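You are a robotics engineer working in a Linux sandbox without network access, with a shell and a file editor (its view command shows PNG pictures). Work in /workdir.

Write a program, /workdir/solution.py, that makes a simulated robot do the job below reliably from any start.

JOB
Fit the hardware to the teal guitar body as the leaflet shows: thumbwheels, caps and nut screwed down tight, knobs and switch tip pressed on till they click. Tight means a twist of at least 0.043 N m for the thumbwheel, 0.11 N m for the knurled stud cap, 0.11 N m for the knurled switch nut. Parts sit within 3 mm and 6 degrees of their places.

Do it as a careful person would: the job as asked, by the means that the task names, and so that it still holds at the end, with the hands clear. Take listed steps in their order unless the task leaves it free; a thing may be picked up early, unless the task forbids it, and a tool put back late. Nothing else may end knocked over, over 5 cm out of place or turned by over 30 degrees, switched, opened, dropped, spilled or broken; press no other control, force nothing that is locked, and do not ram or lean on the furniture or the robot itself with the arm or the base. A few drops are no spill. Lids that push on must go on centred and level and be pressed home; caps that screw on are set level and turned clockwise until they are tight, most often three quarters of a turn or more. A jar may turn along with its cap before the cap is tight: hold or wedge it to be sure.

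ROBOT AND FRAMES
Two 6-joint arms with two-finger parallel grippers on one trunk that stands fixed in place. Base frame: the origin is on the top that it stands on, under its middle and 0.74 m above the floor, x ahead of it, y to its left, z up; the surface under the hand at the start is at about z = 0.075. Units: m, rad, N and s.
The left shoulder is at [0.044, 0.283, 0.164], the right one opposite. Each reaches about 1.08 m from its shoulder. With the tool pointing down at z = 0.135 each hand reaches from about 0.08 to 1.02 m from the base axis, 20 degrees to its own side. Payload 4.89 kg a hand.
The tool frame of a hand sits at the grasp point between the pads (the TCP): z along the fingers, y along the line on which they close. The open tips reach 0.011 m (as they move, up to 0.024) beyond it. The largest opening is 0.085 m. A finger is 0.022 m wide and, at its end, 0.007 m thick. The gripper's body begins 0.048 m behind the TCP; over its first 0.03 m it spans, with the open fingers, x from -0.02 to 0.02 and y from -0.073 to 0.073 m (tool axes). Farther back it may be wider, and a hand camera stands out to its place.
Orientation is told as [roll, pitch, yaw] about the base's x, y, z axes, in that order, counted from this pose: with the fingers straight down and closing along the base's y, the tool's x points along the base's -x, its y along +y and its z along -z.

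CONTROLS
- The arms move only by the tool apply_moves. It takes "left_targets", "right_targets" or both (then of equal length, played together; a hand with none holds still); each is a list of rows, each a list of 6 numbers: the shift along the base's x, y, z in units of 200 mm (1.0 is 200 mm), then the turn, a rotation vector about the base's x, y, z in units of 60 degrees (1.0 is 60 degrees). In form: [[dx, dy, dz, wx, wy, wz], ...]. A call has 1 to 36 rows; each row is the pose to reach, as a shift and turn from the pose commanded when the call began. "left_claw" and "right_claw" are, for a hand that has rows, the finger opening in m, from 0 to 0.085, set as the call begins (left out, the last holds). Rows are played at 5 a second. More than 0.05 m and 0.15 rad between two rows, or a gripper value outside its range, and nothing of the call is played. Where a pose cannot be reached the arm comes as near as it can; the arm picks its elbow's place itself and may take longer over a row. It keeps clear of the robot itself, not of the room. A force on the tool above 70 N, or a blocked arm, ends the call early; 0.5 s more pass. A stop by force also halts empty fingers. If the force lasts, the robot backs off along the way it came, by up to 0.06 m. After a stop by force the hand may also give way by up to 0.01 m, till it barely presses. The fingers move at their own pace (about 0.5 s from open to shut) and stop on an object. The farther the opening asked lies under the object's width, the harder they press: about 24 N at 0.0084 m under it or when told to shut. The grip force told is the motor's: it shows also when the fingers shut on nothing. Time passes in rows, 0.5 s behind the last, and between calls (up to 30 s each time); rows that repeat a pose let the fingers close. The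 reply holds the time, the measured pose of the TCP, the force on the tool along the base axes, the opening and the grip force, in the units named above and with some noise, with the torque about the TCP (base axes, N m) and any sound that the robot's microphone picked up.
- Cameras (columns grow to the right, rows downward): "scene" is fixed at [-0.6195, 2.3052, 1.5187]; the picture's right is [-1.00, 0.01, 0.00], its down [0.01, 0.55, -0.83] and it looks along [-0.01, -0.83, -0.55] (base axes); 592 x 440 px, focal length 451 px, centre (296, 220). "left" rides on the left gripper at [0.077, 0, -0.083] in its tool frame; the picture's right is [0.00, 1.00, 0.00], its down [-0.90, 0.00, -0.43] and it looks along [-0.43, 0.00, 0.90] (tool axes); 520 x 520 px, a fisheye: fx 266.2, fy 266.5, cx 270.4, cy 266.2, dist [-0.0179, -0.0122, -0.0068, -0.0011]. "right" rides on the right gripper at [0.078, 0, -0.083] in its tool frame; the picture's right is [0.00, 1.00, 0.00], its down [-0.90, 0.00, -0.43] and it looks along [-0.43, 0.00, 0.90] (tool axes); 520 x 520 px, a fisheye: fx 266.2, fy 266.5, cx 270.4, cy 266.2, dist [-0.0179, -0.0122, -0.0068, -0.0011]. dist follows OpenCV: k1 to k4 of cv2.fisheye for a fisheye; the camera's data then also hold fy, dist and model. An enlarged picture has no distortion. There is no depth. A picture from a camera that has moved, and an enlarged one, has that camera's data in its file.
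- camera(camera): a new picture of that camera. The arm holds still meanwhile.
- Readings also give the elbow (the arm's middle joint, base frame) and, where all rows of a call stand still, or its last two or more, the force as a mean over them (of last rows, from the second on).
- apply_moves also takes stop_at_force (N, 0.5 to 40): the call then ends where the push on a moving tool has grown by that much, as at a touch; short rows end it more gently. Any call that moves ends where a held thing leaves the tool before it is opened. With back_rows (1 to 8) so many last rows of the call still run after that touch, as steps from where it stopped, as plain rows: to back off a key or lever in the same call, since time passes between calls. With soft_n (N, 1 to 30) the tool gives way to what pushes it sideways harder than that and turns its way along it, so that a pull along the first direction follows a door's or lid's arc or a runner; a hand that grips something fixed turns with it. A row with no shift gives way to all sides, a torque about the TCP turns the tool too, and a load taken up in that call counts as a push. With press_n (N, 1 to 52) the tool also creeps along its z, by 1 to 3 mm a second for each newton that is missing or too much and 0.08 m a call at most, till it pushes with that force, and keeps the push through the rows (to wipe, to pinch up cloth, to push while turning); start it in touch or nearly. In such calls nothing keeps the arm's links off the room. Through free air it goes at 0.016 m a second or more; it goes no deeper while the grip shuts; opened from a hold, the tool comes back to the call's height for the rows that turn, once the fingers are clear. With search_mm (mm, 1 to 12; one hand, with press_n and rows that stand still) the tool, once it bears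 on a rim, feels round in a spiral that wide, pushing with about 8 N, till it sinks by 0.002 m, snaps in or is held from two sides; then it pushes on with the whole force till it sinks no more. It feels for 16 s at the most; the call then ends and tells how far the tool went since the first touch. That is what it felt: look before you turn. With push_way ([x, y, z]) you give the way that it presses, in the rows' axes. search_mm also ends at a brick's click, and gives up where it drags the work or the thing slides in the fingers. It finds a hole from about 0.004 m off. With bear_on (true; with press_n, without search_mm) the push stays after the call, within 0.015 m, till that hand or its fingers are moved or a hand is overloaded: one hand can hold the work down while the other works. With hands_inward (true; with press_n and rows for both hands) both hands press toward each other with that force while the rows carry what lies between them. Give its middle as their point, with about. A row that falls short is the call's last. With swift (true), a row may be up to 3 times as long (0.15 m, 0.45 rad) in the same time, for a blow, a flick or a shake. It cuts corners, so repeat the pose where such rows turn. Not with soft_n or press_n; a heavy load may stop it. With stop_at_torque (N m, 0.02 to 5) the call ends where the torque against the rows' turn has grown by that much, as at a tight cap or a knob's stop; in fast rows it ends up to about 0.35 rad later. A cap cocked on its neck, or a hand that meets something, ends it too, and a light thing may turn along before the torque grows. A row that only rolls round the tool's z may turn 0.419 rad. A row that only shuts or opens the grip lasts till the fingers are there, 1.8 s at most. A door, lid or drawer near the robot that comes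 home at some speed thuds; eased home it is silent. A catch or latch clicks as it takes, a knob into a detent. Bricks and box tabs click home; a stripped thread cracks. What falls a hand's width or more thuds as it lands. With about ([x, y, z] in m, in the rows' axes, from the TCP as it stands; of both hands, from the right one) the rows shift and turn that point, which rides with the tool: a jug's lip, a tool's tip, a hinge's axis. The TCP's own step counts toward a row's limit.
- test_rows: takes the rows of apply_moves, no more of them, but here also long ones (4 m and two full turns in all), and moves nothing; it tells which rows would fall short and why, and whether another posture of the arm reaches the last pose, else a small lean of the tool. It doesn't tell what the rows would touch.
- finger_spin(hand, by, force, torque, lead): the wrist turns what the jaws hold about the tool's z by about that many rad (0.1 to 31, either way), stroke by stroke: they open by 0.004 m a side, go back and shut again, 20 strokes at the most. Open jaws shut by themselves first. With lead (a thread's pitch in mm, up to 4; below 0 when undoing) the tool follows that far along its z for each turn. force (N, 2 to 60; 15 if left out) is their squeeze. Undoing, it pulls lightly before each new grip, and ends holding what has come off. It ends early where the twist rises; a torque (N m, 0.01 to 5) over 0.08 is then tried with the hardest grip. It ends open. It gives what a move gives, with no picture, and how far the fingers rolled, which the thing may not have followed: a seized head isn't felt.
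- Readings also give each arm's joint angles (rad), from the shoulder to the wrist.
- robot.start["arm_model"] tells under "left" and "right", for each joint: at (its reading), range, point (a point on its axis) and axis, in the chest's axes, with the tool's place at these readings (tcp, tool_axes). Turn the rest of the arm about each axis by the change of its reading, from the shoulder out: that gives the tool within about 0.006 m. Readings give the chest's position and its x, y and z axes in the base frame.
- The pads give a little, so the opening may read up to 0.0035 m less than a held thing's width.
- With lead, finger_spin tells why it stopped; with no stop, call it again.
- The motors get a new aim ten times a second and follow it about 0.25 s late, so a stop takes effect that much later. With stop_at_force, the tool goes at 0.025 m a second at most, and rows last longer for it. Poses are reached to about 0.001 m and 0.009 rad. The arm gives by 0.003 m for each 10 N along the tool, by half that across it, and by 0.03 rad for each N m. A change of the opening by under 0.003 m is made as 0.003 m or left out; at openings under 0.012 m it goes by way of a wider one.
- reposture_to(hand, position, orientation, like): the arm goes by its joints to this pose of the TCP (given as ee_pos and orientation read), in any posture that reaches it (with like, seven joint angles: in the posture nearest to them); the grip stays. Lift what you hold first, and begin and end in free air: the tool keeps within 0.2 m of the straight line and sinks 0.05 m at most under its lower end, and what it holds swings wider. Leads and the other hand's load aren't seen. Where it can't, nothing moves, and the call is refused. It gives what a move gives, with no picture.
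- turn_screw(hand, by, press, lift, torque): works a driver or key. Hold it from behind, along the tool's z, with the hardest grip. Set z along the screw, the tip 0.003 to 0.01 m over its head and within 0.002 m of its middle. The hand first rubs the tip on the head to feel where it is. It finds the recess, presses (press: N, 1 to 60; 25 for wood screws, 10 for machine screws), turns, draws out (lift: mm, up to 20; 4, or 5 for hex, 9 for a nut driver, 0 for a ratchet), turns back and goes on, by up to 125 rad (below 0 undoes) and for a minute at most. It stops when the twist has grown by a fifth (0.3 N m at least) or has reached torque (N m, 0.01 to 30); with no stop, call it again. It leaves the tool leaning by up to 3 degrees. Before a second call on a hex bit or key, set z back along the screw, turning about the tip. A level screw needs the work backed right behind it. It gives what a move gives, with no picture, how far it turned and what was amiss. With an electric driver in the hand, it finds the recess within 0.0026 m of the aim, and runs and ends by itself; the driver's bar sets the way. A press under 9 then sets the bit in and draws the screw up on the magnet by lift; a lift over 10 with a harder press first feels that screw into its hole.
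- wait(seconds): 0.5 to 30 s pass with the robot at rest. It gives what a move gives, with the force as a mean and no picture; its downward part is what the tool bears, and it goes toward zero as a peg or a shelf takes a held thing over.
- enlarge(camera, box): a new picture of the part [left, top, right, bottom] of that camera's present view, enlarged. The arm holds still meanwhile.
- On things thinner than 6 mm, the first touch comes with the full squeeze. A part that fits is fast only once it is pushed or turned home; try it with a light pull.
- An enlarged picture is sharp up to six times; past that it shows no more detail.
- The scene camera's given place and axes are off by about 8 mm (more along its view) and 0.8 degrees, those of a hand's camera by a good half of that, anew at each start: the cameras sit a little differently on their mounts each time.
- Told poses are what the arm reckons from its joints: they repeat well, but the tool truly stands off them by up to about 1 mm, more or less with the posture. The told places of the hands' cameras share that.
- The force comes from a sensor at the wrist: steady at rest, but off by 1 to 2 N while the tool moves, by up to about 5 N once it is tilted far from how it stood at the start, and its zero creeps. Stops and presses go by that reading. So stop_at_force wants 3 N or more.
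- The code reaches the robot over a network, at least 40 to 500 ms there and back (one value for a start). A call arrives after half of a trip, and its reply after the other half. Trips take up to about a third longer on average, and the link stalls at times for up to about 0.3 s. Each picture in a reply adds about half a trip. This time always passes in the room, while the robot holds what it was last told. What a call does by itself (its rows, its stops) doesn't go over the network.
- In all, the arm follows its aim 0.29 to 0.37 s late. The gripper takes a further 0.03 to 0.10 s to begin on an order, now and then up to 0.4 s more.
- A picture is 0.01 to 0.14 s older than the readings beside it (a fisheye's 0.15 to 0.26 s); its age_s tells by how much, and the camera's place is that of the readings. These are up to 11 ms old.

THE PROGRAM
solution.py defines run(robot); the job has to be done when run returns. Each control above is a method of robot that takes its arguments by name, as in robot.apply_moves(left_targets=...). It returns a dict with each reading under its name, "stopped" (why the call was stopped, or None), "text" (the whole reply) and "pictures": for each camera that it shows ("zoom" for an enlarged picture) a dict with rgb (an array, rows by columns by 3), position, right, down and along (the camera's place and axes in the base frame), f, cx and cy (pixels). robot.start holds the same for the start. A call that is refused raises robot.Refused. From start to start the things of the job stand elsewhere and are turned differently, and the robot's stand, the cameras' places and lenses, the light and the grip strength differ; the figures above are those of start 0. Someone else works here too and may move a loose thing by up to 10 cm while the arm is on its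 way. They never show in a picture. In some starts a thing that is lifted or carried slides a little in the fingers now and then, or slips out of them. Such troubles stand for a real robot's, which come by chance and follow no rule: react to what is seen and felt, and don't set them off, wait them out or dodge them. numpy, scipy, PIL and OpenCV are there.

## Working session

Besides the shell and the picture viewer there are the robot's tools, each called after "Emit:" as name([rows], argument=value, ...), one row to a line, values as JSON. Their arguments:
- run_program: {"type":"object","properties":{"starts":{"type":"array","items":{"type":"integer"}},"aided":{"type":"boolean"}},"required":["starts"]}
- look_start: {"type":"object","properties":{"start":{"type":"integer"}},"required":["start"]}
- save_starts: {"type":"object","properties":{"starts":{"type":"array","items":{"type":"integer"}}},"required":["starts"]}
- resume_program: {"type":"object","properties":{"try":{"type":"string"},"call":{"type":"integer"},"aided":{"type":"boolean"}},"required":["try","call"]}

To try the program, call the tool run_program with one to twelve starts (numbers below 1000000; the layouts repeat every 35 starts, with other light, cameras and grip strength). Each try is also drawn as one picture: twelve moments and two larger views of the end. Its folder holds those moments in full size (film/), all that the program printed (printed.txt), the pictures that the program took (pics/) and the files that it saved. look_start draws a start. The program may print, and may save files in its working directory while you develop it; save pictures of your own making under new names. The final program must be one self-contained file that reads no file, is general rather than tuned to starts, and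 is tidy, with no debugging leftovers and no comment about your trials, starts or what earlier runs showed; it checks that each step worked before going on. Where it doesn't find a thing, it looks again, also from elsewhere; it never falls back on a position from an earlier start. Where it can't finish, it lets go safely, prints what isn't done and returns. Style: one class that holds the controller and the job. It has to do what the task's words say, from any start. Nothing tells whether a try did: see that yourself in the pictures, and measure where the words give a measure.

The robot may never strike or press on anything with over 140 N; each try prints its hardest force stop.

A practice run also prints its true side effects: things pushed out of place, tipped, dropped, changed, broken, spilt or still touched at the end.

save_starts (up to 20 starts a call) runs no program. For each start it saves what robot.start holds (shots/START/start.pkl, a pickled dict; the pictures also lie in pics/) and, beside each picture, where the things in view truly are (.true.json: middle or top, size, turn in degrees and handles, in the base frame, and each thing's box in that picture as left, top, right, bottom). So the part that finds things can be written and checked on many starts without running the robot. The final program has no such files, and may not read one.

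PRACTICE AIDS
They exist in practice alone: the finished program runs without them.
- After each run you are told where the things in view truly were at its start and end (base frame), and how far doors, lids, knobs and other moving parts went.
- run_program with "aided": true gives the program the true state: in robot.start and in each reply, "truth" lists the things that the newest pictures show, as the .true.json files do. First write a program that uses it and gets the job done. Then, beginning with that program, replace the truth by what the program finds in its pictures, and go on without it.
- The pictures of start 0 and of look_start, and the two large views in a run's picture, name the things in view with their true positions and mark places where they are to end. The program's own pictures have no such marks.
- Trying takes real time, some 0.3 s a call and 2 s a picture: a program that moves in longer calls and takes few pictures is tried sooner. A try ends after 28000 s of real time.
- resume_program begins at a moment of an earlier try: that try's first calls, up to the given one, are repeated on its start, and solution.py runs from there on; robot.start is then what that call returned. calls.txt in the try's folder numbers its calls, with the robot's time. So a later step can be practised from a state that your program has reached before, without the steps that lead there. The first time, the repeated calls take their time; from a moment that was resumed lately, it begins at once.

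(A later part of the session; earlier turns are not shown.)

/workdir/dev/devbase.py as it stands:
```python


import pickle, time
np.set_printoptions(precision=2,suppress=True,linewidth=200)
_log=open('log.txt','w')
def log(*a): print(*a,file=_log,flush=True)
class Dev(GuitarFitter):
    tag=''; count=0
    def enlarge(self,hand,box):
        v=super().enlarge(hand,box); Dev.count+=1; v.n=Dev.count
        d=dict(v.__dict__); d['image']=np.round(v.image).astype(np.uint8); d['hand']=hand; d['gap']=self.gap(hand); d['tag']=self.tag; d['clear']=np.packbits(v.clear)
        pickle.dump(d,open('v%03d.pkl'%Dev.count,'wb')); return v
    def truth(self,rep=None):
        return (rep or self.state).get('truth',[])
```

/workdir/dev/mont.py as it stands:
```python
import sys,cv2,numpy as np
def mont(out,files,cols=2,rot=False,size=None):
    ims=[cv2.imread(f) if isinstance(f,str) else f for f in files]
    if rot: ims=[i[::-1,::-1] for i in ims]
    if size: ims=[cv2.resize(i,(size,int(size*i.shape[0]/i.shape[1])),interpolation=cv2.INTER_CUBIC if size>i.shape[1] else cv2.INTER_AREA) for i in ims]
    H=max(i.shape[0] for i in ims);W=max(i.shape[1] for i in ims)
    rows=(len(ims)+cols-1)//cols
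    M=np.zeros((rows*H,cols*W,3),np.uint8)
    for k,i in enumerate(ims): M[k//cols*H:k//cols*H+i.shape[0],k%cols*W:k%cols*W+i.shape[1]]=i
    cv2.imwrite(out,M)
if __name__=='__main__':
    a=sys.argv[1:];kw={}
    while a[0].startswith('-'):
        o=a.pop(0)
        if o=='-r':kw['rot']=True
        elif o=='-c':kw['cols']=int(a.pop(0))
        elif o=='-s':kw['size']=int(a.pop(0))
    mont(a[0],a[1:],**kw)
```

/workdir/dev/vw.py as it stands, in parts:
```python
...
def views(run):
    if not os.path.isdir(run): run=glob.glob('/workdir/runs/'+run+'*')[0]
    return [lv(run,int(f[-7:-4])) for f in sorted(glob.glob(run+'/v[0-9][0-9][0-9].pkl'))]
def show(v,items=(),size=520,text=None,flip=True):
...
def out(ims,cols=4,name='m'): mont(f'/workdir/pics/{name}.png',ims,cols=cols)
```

View /workdir/pics/m.png

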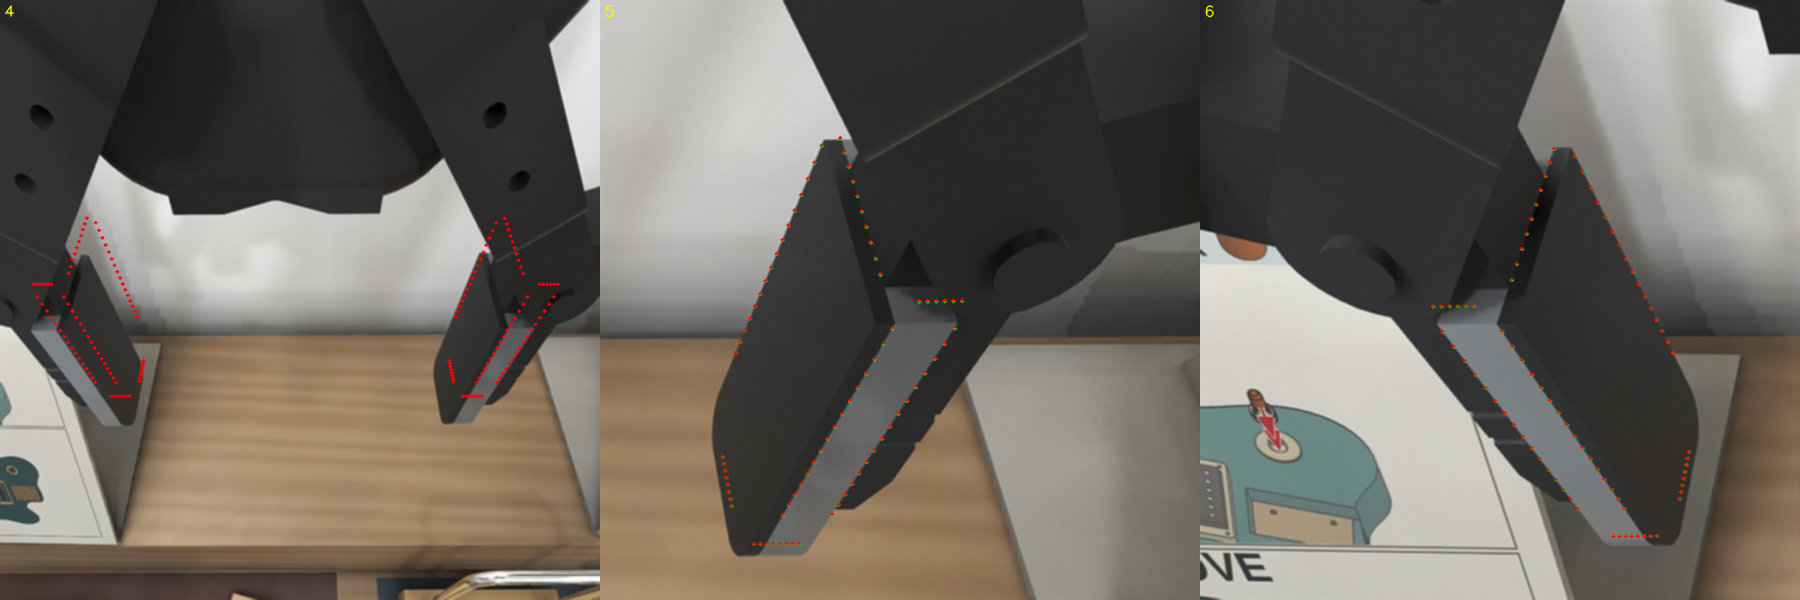

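View /workdir/pics/m2.png

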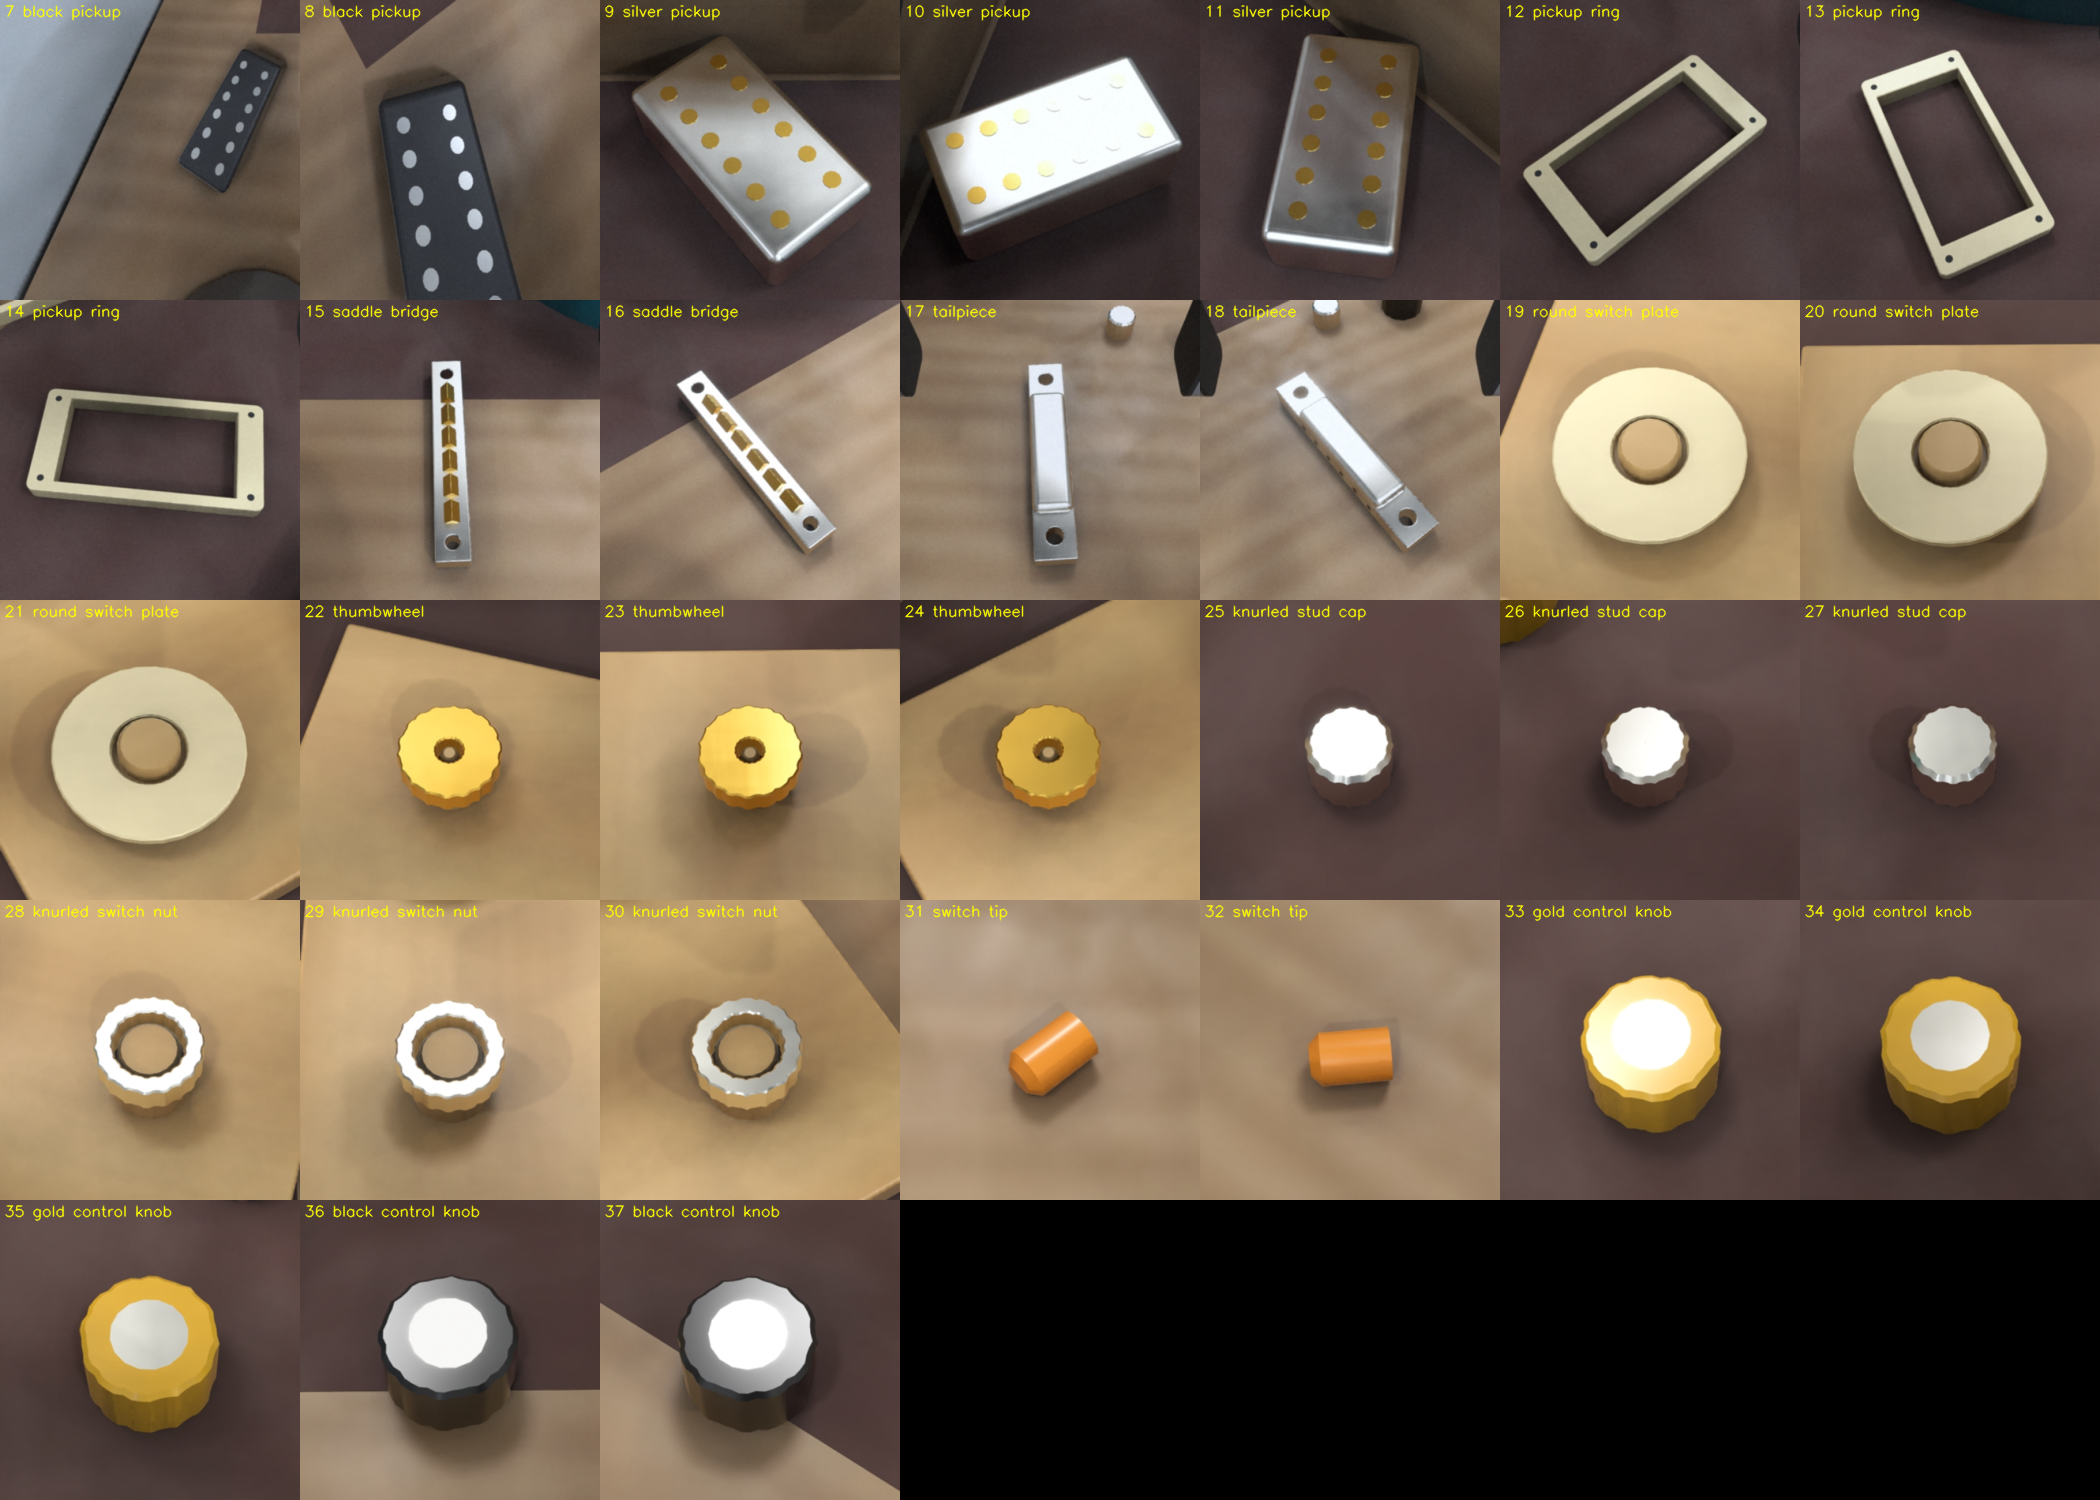

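```bash
cd /workdir; ls; ls src dev runs; cat dev/build.sh
```

```text
__pycache__
dev
pics
runs
shots
solution.py
src
start0
dev:
ba1.pkl
ba1.py
ba2.py
ba3.py
ba4.pkl
ba4.py
ba5.pkl
ba5.py
ba6.pkl
ba6.py
ba7.py
ba8.pkl
ba8.py
base.py
build.sh
core.py
devbase.py
e1.py
geo.py
mont.py
sol.py
vw.py

runs:
002_start1
003_start0
004_start0
006_start0
007_start0
007_start35
008_start0
008_start35
009_start0

src:
10_geometry.py
30_vision.py
50_control.py
#!/bin/bash
# build.sh [experiment] : joins src/*.py (and the dev wrapper + experiment) into solution.py
cd /workdir
cat src/*.py > dev/sol.py
if [ -n "$1" ]; then cat dev/sol.py dev/devbase.py "$1" > solution.py; else cp dev/sol.py solution.py; fi
python3 -m py_compile solution.py
```

```bash
cd /workdir; cat src/*.py; cat dev/devbase.py; cat dev/e1.py; cat dev/vw.py
```

```text
"""Fits the hardware to the teal guitar body, in the order of the leaflet.

Everything is located by matching edge models to enlarged pictures of the hand cameras, whose
mounts are first calibrated on the finger pads. Each part is fetched, measured in the hand, set on
its place, made fast and checked before the next one is begun.
"""
from types import SimpleNamespace as Record

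import cv2
import numpy as np
from scipy import fft
from scipy.spatial.transform import Rotation

MM = 0.001
HANDS = ("left", "right")
OTHER = {"left": "right", "right": "left"}
SIDE = {"left": 1.0, "right": -1.0}
DOWN = np.diag([-1.0, 1.0, -1.0])
UP = np.array([0.0, 0.0, 1.0])
FULL_OPEN = 0.085


# ---------------------------------------------------------------------------------- geometry

def frame(position=(0, 0, 0), axes=np.eye(3)):
    pose = np.eye(4)
    pose[:3, :3], pose[:3, 3] = axes, position
    return pose


def turn(x=0.0, y=0.0, z=0.0):
    return Rotation.from_rotvec([x, y, z]).as_matrix()


def flat(x, y, z, yaw=0.0):
    return frame((x, y, z), turn(z=yaw))


def tool_axes(yaw, tilt=0.0):
    """The tool pointing down, leant about its closing line by tilt, then turned by yaw."""
    return turn(z=yaw) @ turn(y=tilt) @ DOWN


def inverse(pose):
    return frame(-pose[:3, :3].T @ pose[:3, 3], pose[:3, :3].T)


def carry(pose, points):
    return np.asarray(points, float) @ pose[:3, :3].T + pose[:3, 3]


def heading(pose):
    return np.arctan2(pose[1, 0], pose[0, 0])


def wrap(angle, period=2 * np.pi):
    return (angle + period / 2) % period - period / 2


def apart(a, b):
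    return float(np.hypot(a[0] - b[0], a[1] - b[1]))


def tip_reach(gap):
    """How far the finger tips stand beyond the TCP at this opening."""
    return float(np.interp(gap, [0, 0.018, 0.03, 0.04, 0.05, 0.06, 0.072, 0.0852],
                           [0.0243, 0.0242, 0.0234, 0.0224, 0.0209, 0.0188, 0.0155, 0.0108]))


# ------------------------------------------------------------------------------- edge models
# An edge model is an array with one row for each sample: its place (given in mm) and direction.

def line(start, end, count):
    start, end = np.array(start, float) * MM, np.array(end, float) * MM
    share = (np.arange(count)[:, None] + 0.5) / count
    along = (end - start) / np.linalg.norm(end - start)
    return np.hstack([start + share * (end - start), np.tile(along, (count, 1))])


def arc(x, y, z, radius, count, first=0.0, last=2 * np.pi):
    angle = first + (np.arange(count) + 0.5) / count * (last - first)
    c, s, zero = np.cos(angle), np.sin(angle), np.zeros(count)
    places = np.column_stack([x + radius * c, y + radius * s, z + zero]) * MM
    return np.column_stack([places, -s, c, zero])


def polygon(corners, z, spacing, trim=0.0):
    edges = []
    for a, b in zip(np.array(corners, float), np.roll(corners, -1, axis=0)):
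        length = np.linalg.norm(b - a)
        cut = (b - a) * trim / length
        edges.append(line((*(a + cut), z), (*(b - cut), z), max(2, round(length / spacing))))
    return np.vstack(edges)


def rectangle(x, y, z, width, length, spacing, trim=1.5):
    corners = [(x + a * width / 2, y + b * length / 2) for a, b in ((-1, -1), (1, -1), (1, 1), (-1, 1))]
    return polygon(corners, z, spacing, trim)


def bearing(x, y, eye):
    return np.arctan2(eye[1] - y * MM, eye[0] - x * MM)


def flanks(x, y, radius, low, high, eye, count):
    """The two outlines of an upright cylinder as seen from eye."""
    sides = bearing(x, y, eye) + np.array([-0.5, 0.5]) * np.pi
    feet = [(x + radius * np.cos(a), y + radius * np.sin(a)) for a in sides]
    return np.vstack([line((*foot, low), (*foot, high), count) for foot in feet])


def near_rim(x, y, z, radius, eye, count):
    middle = bearing(x, y, eye)
    return arc(x, y, z, radius, count, middle - 1.4, middle + 1.4)


def finger_edges(side):
    """Edges of one fully opened finger's pad, in the tool frame."""
    face, rubber, back = (side * (42.7 + depth) for depth in (0.0, 1.59, 6.63))
    root, tip = -26.8, 10.76
    return np.vstack([
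        line((11, rubber, root + 2), (11, rubber, tip - 8), 16),
        line((11, back, root + 2), (11, back, tip - 8), 16),
        line((-11, face, root + 2), (-11, face, tip - 8), 16),
        line((-9, face, root), (9, face, root), 10),
        line((-4, face, tip), (4, face, tip), 8),
        line((11, rubber + side / 2, root), (11, back - side / 2, root), 6),
        line((10.09, face + side / 2, 8.71), (10.09, back - side / 2, 8.71), 8)])


# ------------------------------------------------------------------------------------ vision
# A view is an enlarged picture with its pinhole data and its camera's pose in the base frame.

def project(view, points):
    local = carry(inverse(view.pose), points)
    return local[..., :2] / np.maximum(local[..., 2:], 1e-4) * view.f + view.centre


def sample(image, pixels):
    pixels = pixels.astype(np.float32)
    return cv2.remap(image, pixels[..., 0], pixels[..., 1], cv2.INTER_LINEAR, borderMode=cv2.BORDER_REPLICATE)


def in_picture(view, pixels):
    """Which pixels lie in the picture and are not covered by the gripper."""
    inside = ((pixels > 3) & (pixels < np.array(view.clear.shape[::-1]) - 4)).all(axis=-1)
    spots = np.where(inside[..., None], pixels, 0).astype(int)
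    return inside & view.clear[spots[..., 1], spots[..., 0]]


def trace(view, pose, edges):
    """Pixels and picture normals of a model's samples."""
    pixels = project(view, carry(pose, edges[:, :3]))
    along = project(view, carry(pose, edges[:, :3] + 1e-4 * edges[:, 3:])) - pixels
    along /= np.linalg.norm(along, axis=1, keepdims=True) + 1e-12
    return pixels, along[:, ::-1] * [-1, 1]


def nearest_edges(view, pixels, normals, reach):
    """For each sample, the offset along its normal of the likeliest edge, and its contrast."""
    steps = np.arange(-reach - 1.5, reach + 1.6, 0.5)
    probes = pixels[:, None] + steps[:, None] * normals[:, None]
    along = (normals[:, ::-1] * [-1, 1])[:, None]
    profile = sum(sample(view.image, probes + k * along) for k in (-1.5, 0, 1.5)) / 3
    slope = np.linalg.norm(profile[:, 2:] - profile[:, :-2], axis=2)
    before, here, after = slope[:, :-2], slope[:, 1:-1], slope[:, 2:]
    peaks = np.where((here >= before) & (here >= after), here, 0)
    steps = steps[2:-2]
    best = (peaks / (peaks + 8) * np.exp(-(steps / reach) ** 2)).argmax(axis=1)
    at = np.arange(len(best)), best
    bend = np.minimum(before[at] - 2 * here[at] + after[at], -1e-6)
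    return steps[best] + 0.25 * np.clip((before[at] - after[at]) / bend, -2, 2), peaks[at]


def refine(views, model, pose, slack, reaches):
    """Moves a model onto the pictures' edges.

    slack: how far the pose may be off along and about its own axes (m, rad); reaches: the search
    width of each round, in pixels. Returns the pose and the share of samples that lie on an edge.
    """
    slack, change = np.array(slack, float), np.zeros(6)

    def moved(amount):
        return pose @ frame(amount[:3] * slack[:3], turn(*amount[3:] * slack[3:]))

    for reach in reaches:
        now, rows, offsets, contrast, hits = moved(change), [], [], [], []
        for view in views:
            edges = model(carry(inverse(now), view.pose[:3, 3]))
            pixels, normals = trace(view, now, edges)
            seen = in_picture(view, pixels)
            if seen.sum() < 4:
                continue
            edges, pixels, normals = edges[seen], pixels[seen], normals[seen]
            offset, strength = nearest_edges(view, pixels, normals, reach)
            shifts = [project(view, carry(moved(change + 1e-3 * axis), edges[:, :3])) - pixels
                      for axis in np.eye(6)]
            rows.append(np.einsum("kni,ni->nk", shifts, normals) * 1e3)
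            offsets.append(offset)
            contrast.append(strength)
        if not rows:
            return pose, 0.0
        rows, offsets, contrast = np.vstack(rows), np.concatenate(offsets), np.concatenate(contrast)
        trust = np.where(contrast > 3, contrast / (contrast + 8), 0)
        step, scale = np.zeros(6), max(0.8, reach / 3)
        for power in (1, 1, 1, 2, 2, 2):
            weight = trust / (1 + ((offsets - rows @ step) / scale) ** 2) ** power / scale ** 2
            step = np.linalg.solve(rows.T @ (rows * weight[:, None]) + np.eye(6),
                                   rows.T @ (weight * offsets) - change)
        change += step
        hits = (np.abs(offsets - rows @ step) < max(1.0, reach / 2.5)) & (contrast > 3)
    return moved(change), float(hits.mean())


def edge_field(image, softness):
    """Edge directions as complex numbers of doubled angle, of length near 1 on clear edges."""
    gx, gy = (cv2.Sobel(image, cv2.CV_32F, dx, 1 - dx) / 8 for dx in (1, 0))
    xx, yy, xy = (gx * gx).sum(axis=2), (gy * gy).sum(axis=2), (gx * gy).sum(axis=2)
    return ((xx - yy + 2j * xy) / (xx + yy + softness ** 2)).astype(np.complex64)


def best_shift(view, pose, edges, reach):
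    """The shift in the picture, of reach pixels at most, that lays a model best on its edges."""
    pixels, normals = trace(view, pose, edges)
    field = np.pad(edge_field(view.image, 6), 2 * reach + 1)
    height, width = view.clear.shape
    score = np.zeros((2 * reach + 1, 2 * reach + 1))
    for (u, v), (nx, ny) in zip(np.round(pixels).astype(int), normals):
        if -reach <= u < width + reach and -reach <= v < height + reach:
            patch = field[v + reach + 1:v + 3 * reach + 2, u + reach + 1:u + 3 * reach + 2]
            score += (patch * (nx - 1j * ny) ** 2).real
    row, column = np.unravel_index(cv2.GaussianBlur(score, (0, 0), 1.0).argmax(), score.shape)
    return np.array([column, row]) - reach


def follow_shifts(view, pose, groups, reach, slack):
    """The pose that best explains how far each group of edges lies shifted in the picture."""
    slack, rows, shifts = np.array(slack, float), [], []
    for edges in groups:
        middle = edges[:, :3].mean(axis=0)
        here = project(view, carry(pose, middle))
        rows.append(np.column_stack([
            project(view, carry(pose @ frame(axis[:3], turn(*axis[3:])), middle)) - here
            for axis in np.diag(slack * 0.01)]) * 100)
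        shifts.append(best_shift(view, pose, edges, reach))
    rows = np.vstack(rows)
    change = slack * np.linalg.solve(rows.T @ rows + np.eye(6), rows.T @ np.concatenate(shifts))
    return pose @ frame(change[:3], turn(*change[3:]))


class Trouble(Exception):
    """A step did not go as it should."""


class GuitarFitter:
    """The robot's controller and the job."""

    def __init__(self, robot):
        self.robot = robot
        self.state = robot.start
        self.lens = {hand: robot.start["pictures"][hand] for hand in HANDS}
        self.mount, self.aim = {}, {}
        for hand, lens in self.lens.items():
            axes = Rotation.from_matrix(np.column_stack([lens["right"], lens["down"], lens["along"]]))
            self.mount[hand] = inverse(self.tool(hand)) @ frame(lens["position"], axes.as_matrix())
            self.aim[hand] = self.tool(hand)
        self.told_mount = dict(self.mount)

    # ------------------------------------------------------------------------------ readings

    def tool(self, hand):
        axes = Rotation.from_euler("xyz", self.state[hand + "_orientation"]).as_matrix() @ DOWN
        return frame(self.state[hand + "_ee_pos"], axes)

    def place(self, hand):
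        return np.array(self.state[hand + "_ee_pos"])

    def angles(self, hand):
        """The tool's yaw, counted on through half turns as the wrist does, and its tilt."""
        joints = self.state[hand + "_joint angles"]
        _, tilt, yaw = self.state[hand + "_orientation"]
        rough = SIDE[hand] * (joints[6] - joints[0])
        return rough + wrap(yaw - rough), tilt

    def gap(self, hand):
        return self.state[hand + "_finger_gap"]

    # -------------------------------------------------------------------------------- motion

    def rows(self, hand, waypoints, step=0.04):
        """Rows that lead through waypoints (position, yaw, tilt), and the pose of each."""
        origin, poses = self.aim[hand], []
        last = np.r_[origin[:3, 3], self.angles(hand)]
        for position, yaw, tilt in waypoints:
            goal = np.r_[position, yaw, tilt]
            way = goal - last
            count = max(1, int(np.ceil(max(np.linalg.norm(way[:3]) / step, np.hypot(*way[3:]) / 0.13))))
            for at in last + way * np.arange(1, count + 1)[:, None] / count:
                poses.append(frame(at[:3], tool_axes(*at[3:])))
            last = goal
        return poses

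    def as_rows(self, hand, poses):
        origin = self.aim[hand]
        return [[*((pose[:3, 3] - origin[:3, 3]) / 0.2).tolist(),
                 *(Rotation.from_matrix(pose[:3, :3] @ origin[:3, :3].T).as_rotvec() / (np.pi / 3)).tolist()]
                for pose in poses]

    def play(self, hand, poses, claw=None, **options):
        if claw is not None:
            options[hand + "_claw"] = float(np.clip(claw, 0, FULL_OPEN))
        self.state = self.robot.apply_moves(**{hand + "_targets": self.as_rows(hand, poses)}, **options)
        exact = not self.state["stopped"] and "press_n" not in options and "soft_n" not in options
        arrived = np.linalg.norm(self.place(hand) - poses[-1][:3, 3]) < 3 * MM
        self.aim[hand] = poses[-1] if exact and arrived else self.tool(hand)

    def move(self, hand, position=None, yaw=None, tilt=0.0, claw=None, step=0.04, **options):
        position = self.aim[hand][:3, 3] if position is None else position
        yaw = self.angles(hand)[0] if yaw is None else yaw
        poses = self.rows(hand, [(position, yaw, tilt)], step)
        poses += poses[-1:] * 2
        for first in range(0, len(poses), 22):
            self.play(hand, poses[first:first + 22], claw if first == 0 else None, **options)

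    # ------------------------------------------------------------------------------ pictures

    def enlarge(self, hand, box):
        picture = self.robot.enlarge(camera=hand, box=[int(round(edge)) for edge in box])["pictures"]["zoom"]
        image = cv2.GaussianBlur(picture["rgb"].astype(np.float32), (0, 0), 0.8)
        tool = self.tool(hand)
        return Record(image=image, f=picture["f"], centre=np.array([picture["cx"], picture["cy"]]),
                      pose=tool @ self.mount[hand], tool=tool, clear=np.ones(image.shape[:2], bool))

    def look(self, hand, points, margin):
        """An enlarged picture that shows these points and margin metres around them."""
        lens = self.lens[hand]
        local = carry(inverse(self.tool(hand) @ self.mount[hand]), np.atleast_2d(points))
        off_axis = np.linalg.norm(local[:, :2], axis=1, keepdims=True) + 1e-9
        angle = np.arctan2(off_axis, local[:, 2:])
        angle = angle * np.polyval([*lens["dist"][::-1], 1], angle ** 2)
        pixels = local[:, :2] / off_axis * angle * lens["f"] + [lens["cx"], lens["cy"]]
        border = margin * lens["f"] / np.linalg.norm(local, axis=1, keepdims=True)
        low, high = (pixels - border).min(axis=0), (pixels + border).max(axis=0)
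        half = np.clip((high - low).max() / 2, 42, 170)
        middle = np.clip((low + high) / 2, half + 30, 490 - half)
        return self.enlarge(hand, [*(middle - half), *(middle + half)])

    def calibrate(self, hand):
        """Finds the camera's true mount from the edges of the open fingers."""
        fingers = [finger_edges(side) for side in (-1, 1)]
        both = np.vstack(fingers)
        wide = self.enlarge(hand, (130, 270, 410, 430))
        pose = follow_shifts(wide, wide.tool, fingers, 45, [5 * MM] * 3 + [0.01] * 3)
        pose, _ = refine([wide], lambda eye: both, pose, [3 * MM] * 3 + [0.015] * 3, (6, 4, 3, 2))
        self.mount[hand] = inverse(pose) @ wide.pose
        close = [self.look(hand, carry(wide.tool, edges[:, :3]), 4 * MM) for edges in fingers]
        pose, quality = refine(close, lambda eye: both, wide.tool, [2 * MM] * 3 + [0.015] * 3, (6, 4, 3, 2.5, 2.5))
        self.mount[hand] = inverse(pose) @ close[0].pose
        return quality


import pickle, time
np.set_printoptions(precision=2,suppress=True,linewidth=200)
_log=open('log.txt','w')
def log(*a): print(*a,file=_log,flush=True)
class Dev(GuitarFitter):
    tag=''; count=0
    def enlarge(self,hand,box):
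        v=super().enlarge(hand,box); Dev.count+=1; v.n=Dev.count
        d=dict(v.__dict__); d['image']=np.round(v.image).astype(np.uint8); d['hand']=hand; d['gap']=self.gap(hand); d['tag']=self.tag; d['clear']=np.packbits(v.clear)
        pickle.dump(d,open('v%03d.pkl'%Dev.count,'wb')); return v
    def truth(self,rep=None):
        return (rep or self.state).get('truth',[])
def run(robot):
    g=Dev(robot)
    for h in HANDS:
        q=g.calibrate(h); d=inverse(g.told_mount[h])@g.mount[h]; log(h,q,d[:3,3]*1000,Rotation.from_matrix(d[:3,:3]).as_rotvec()*1000)
    g.move('right',[0.45,-0.3,0.3],0); g.move('left',[0.45,0.2,0.2],0)
    p0=g.place('left')
    for k in range(8):
        g.move('left',[0.45+0.0002*k,0.2-0.0003*k,0.2],0.002*k); log(k,(g.place('left')-[0.45,0.2,0.2])*1000,g.state['left_orientation'])
    T=g.truth(robot.start)
    done=set()
    for t in T:
        c=np.array(t['centre']); n=t['name']
        if n in done or n=='pickup ring' and c[1]>0.4: continue
        done.add(n); h='left' if c[1]>0.05 else 'right'
        g.move(OTHER[h],[0.45,0.33*SIDE[OTHER[h]],0.3],0)
        g.tag=n
        for yaw in ((0,-1.3*SIDE[h],0.8*SIDE[h]) if c[0]>0.3 else (0,-0.6*SIDE[h])):
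            p=[c[0],c[1],0.075] if n!='black pickup' else [0.33,0.38,0.075]
            g.move(h,[p[0],p[1],0.14] if yaw==0 else p,yaw); g.move(h,p,yaw)
            g.look(h,c,max(t['size'])*0.62)
        g.move(h,[p[0],p[1],0.14],0)
    # reach map
    for park in ([0.45,0.33,0.3],[0.55,0.35,0.5],[0.40,0.55,0.45]):
        g.move('right',[0.4,-0.15,0.2],0); g.move('left',[0.45,0.33,0.3],0); g.move('left',park,0); log('park',park,g.place('left'),g.state['left_joint angles'])
        for x,y in((0.215,0.44),(0.18,0.49),(0.16,0.39),(0.19,0.33),(0.2,0.58),(0.28,0.45),(0.13,0.2)):
            out=''
            for yaw in(-1,0,1,2,3):
                d=np.array([x,y,0.14])-g.place('right')
                r=robot.test_rows(right_targets=[list(d/0.2)+[0,0,yaw/(np.pi/3)],[d[0]/0.2,d[1]/0.2,-0.175/0.2,0,0,yaw/(np.pi/3)]])
                out+=' ok ' if 'every row' in r['text'] else ' ['+r['text'].split('short: ')[1][:60].replace("the arm would meet",'meet')+']'
            log(x,y,out)
import sys,glob,pickle,os; sys.path.insert(0,'/workdir/dev')
from sol import *
from mont import mont
np.set_printoptions(precision=2,suppress=True,linewidth=200)
def last(k=1): return sorted(glob.glob('/workdir/runs/*'))[-k]
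def lv(run,n):
    if not os.path.isdir(run): run=glob.glob('/workdir/runs/'+run+'*')[0]
    d=pickle.load(open(f'{run}/v{n:03d}.pkl','rb')); d['image']=d['image'].astype(np.float32)
    d['clear']=np.unpackbits(d['clear'])[:520*520].reshape(520,520).astype(bool); return Record(**d)
def views(run):
    if not os.path.isdir(run): run=glob.glob('/workdir/runs/'+run+'*')[0]
    return [lv(run,int(f[-7:-4])) for f in sorted(glob.glob(run+'/v[0-9][0-9][0-9].pkl'))]
def show(v,items=(),size=520,text=None,flip=True):
    k=size/520; im=cv2.resize(v.image[:,:,::-1].astype(np.uint8),(size,size),interpolation=cv2.INTER_CUBIC if k>1 else cv2.INTER_AREA)
    for it in items:
        pose,model=it[:2]; col=it[2] if len(it)>2 else (0,0,255)
        e=model(carry(inverse(pose),v.pose[:3,3])) if callable(model) else model
        for u in project(v,carry(pose,e[:,:3])):
            if np.abs(u).max()<2000: cv2.circle(im,tuple(int(round(((a+.5)*k-.5)*16)) for a in u),18,col,-1,cv2.LINE_AA,4)
    im=(im[::-1,::-1] if flip else im).copy()
    cv2.putText(im,text if text is not None else f'{getattr(v,"n","")} {getattr(v,"tag","")}',(4,16),0,0.5,(0,255,255),1,cv2.LINE_AA)
    return im
def out(ims,cols=4,name='m'): mont(f'/workdir/pics/{name}.png',ims,cols=cols)
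```

```bash
cd /workdir; cat dev/mont.py; ls runs/009_start0 | head -80; head -c 3000 runs/009_start0/log.txt; ls start0/pics shots/0 shots/0/pics
```

```text
import sys,cv2,numpy as np
def mont(out,files,cols=2,rot=False,size=None):
    ims=[cv2.imread(f) if isinstance(f,str) else f for f in files]
    if rot: ims=[i[::-1,::-1] for i in ims]
    if size: ims=[cv2.resize(i,(size,int(size*i.shape[0]/i.shape[1])),interpolation=cv2.INTER_CUBIC if size>i.shape[1] else cv2.INTER_AREA) for i in ims]
    H=max(i.shape[0] for i in ims);W=max(i.shape[1] for i in ims)
    rows=(len(ims)+cols-1)//cols
    M=np.zeros((rows*H,cols*W,3),np.uint8)
    for k,i in enumerate(ims): M[k//cols*H:k//cols*H+i.shape[0],k%cols*W:k%cols*W+i.shape[1]]=i
    cv2.imwrite(out,M)
if __name__=='__main__':
    a=sys.argv[1:];kw={}
    while a[0].startswith('-'):
        o=a.pop(0)
        if o=='-r':kw['rot']=True
        elif o=='-c':kw['cols']=int(a.pop(0))
        elif o=='-s':kw['size']=int(a.pop(0))
    mont(a[0],a[1:],**kw)
calls.txt
film
film.png
log.txt
pics
printed.txt
solution.py
v001.pkl
v002.pkl
v003.pkl
v004.pkl
v005.pkl
v006.pkl
v007.pkl
v008.pkl
v009.pkl
v010.pkl
v011.pkl
v012.pkl
v013.pkl
v014.pkl
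v015.pkl
v016.pkl
v017.pkl
v018.pkl
v019.pkl
v020.pkl
v021.pkl
v022.pkl
v023.pkl
v024.pkl
v025.pkl
v026.pkl
v027.pkl
v028.pkl
v029.pkl
v030.pkl
v031.pkl
v032.pkl
v033.pkl
v034.pkl
v035.pkl
v036.pkl
v037.pkl
left 0.98125 [-2.52 -0.52  1.36] [-0.17  2.01  0.13]
right 0.73125 [-2.77  5.46 -2.52] [-3.47  3.8   6.15]
0 [-0.3  0.  -0.4] [0.0, 0.0, 0.002]
1 [ 0.8  0.1 -0.2] [0.0, 0.0, 0.002]
2 [ 0.5 -1.  -0.5] [0.0, 0.0, 0.002]
3 [ 0.5 -1.  -0.5] [0.0, 0.0, 0.002]
4 [ 0.5 -1.  -0.4] [0.0, 0.0, 0.002]
5 [ 0.5 -1.  -0.5] [0.0, 0.0, 0.011]
6 [ 1.5 -2.2 -0.5] [0.0, 0.002, 0.011]
7 [ 1.5 -2.2 -0.4] [0.0, 0.0, 0.011]
park [0.45, 0.33, 0.3] [0.45 0.33 0.3 ] [-0.115, -0.267, 0.0, 1.916, 1.642, 1.571, -0.113]
0.215 0.44  [row 1, 2 (row 1: meet the other arm; short by ] [row 1, 2 (row 1: meet the other arm; short by ] [row 1, 2 (row 1: meet the other arm; short by ] [row 1, 2 (row 1: meet the other arm; short by ] [row 1, 2 (row 1: meet the other arm; short by ]
0.18 0.49  [row 1, 2 (row 1: meet the other arm; short by ] [row 1, 2 (row 1: meet the other arm; short by ] [row 1, 2 (row 1: meet the other arm; short by ] [row 1, 2 (row 1: meet the other arm; short by ] [row 1, 2 (row 1: joint 3 at its end (1 is at the shoulder); ]
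0.16 0.39  [row 1, 2 (row 1: meet the other arm; short by ] [row 1, 2 (row 1: meet the other arm; short by ] [row 1, 2 (row 1: meet the other arm; short by ] [row 1, 2 (row 1: meet the other arm; short by ] [row 1, 2 (row 1: meet the other arm; short by ]
0.19 0.33  [row 1, 2 (row 1: meet the other arm; short by ] [row 1, 2 (row 1: meet the other arm; short by ] [row 1, 2 (row 1: meet the other arm; short by ] [row 1, 2 (row 1: meet the other arm; short by ] [row 2 (row 2: meet the other arm; short by 0.1]
0.2 0.58  [row 1, 2 (row 1: meet the other arm; short by ] [row 1, 2 (row 1: meet the other arm; short by ] [row 1, 2 (row 1: meet the other arm; short by ] [row 1, 2 (row 1: meet the other arm; short by ] [row 1, 2 (row 1: meet the other arm; short by ]
0.28 0.45  [row 1, 2 (row 1: meet the other arm; short by ] [row 1, 2 (row 1: meet the other arm; short by ] [row 1, 2 (row 1: meet the other arm; short by ] [row 1, 2 (row 1: meet the other arm; short by ] [row 1, 2 (row 1: meet the other arm; short by ]
0.13 0.2  [row 1, 2 (row 1: meet the other arm; short by ] [row 1, 2 (row 1: meet the other arm; short by ] [row 1, 2 (row 1: meet the other arm; short by ] [row 1, 2 (row 1: meet the other arm; short by ] [row 1, 2 (row 1: meet the other arm; short by ]
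park [0.55, 0.35, 0.5] [0.55 0.35 0.5 ] [-0.133, 0.042, 0.0, 1.126, 1.161, 1.571, -0.131]
0.215 0.44  [row 2 (row 2: meet the robot's body; short by ] [row 2 (row 2: meet the other arm; short by 0.1] [row 2 (row 2: meet the other arm; short by 0.0] [row 1, 2 (row 1: meet the other arm; short by ] [row 2 (row 2: meet the other arm; short by 0.0]
0.18 0.49  [row 1, 2 (row 1: meet the other arm; short by ] [row 1, 2 (row 1: meet the other arm; short by ] [row 1, 2 (row 1: meet the other arm; short by ] [row 1, 2 (row 1: meet the other arm; short by ] [row 1, 2 (row 1: meet the other arm; short by ]
0.16 0.39  [row 1, 2 (row 1: meet the other arm; short by ] [row 1, 2 (row 1: meet the other armshots/0:
pics
start.pkl

shots/0/pics:
000_left.json
000_left.png
000_left.true.json
000_right.json
000_right.png
000_right.true.json
000_scene.json
000_scene.png
000_scene.true.json

start0/pics:
000_left.json
000_left.png
000_right.json
000_right.png
000_scene.json
000_scene.png
```

View /workdir/start0/pics/000_scene.png

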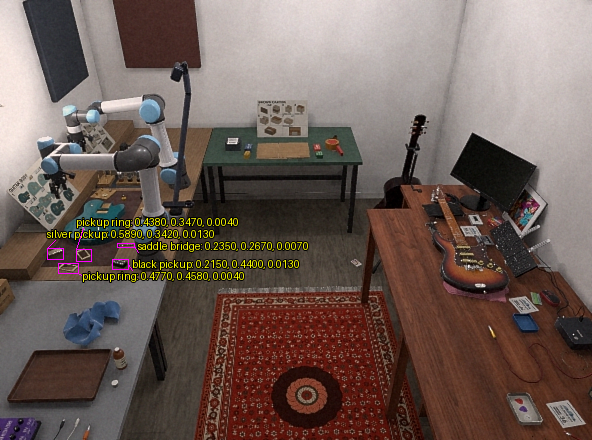

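```bash
cd /workdir; python3 - <<'E'
import sys; sys.path.insert(0,'dev')
from vw import *
V=views('009')
out([show(v,size=260) for v in V[6:]],cols=7)
import cv2
from mont import mont
mont('pics/m2.png',['start0/pics/000_left.png','start0/pics/000_right.png'],cols=2,rot=True,size=700)
E
```

```text
(no output)
```

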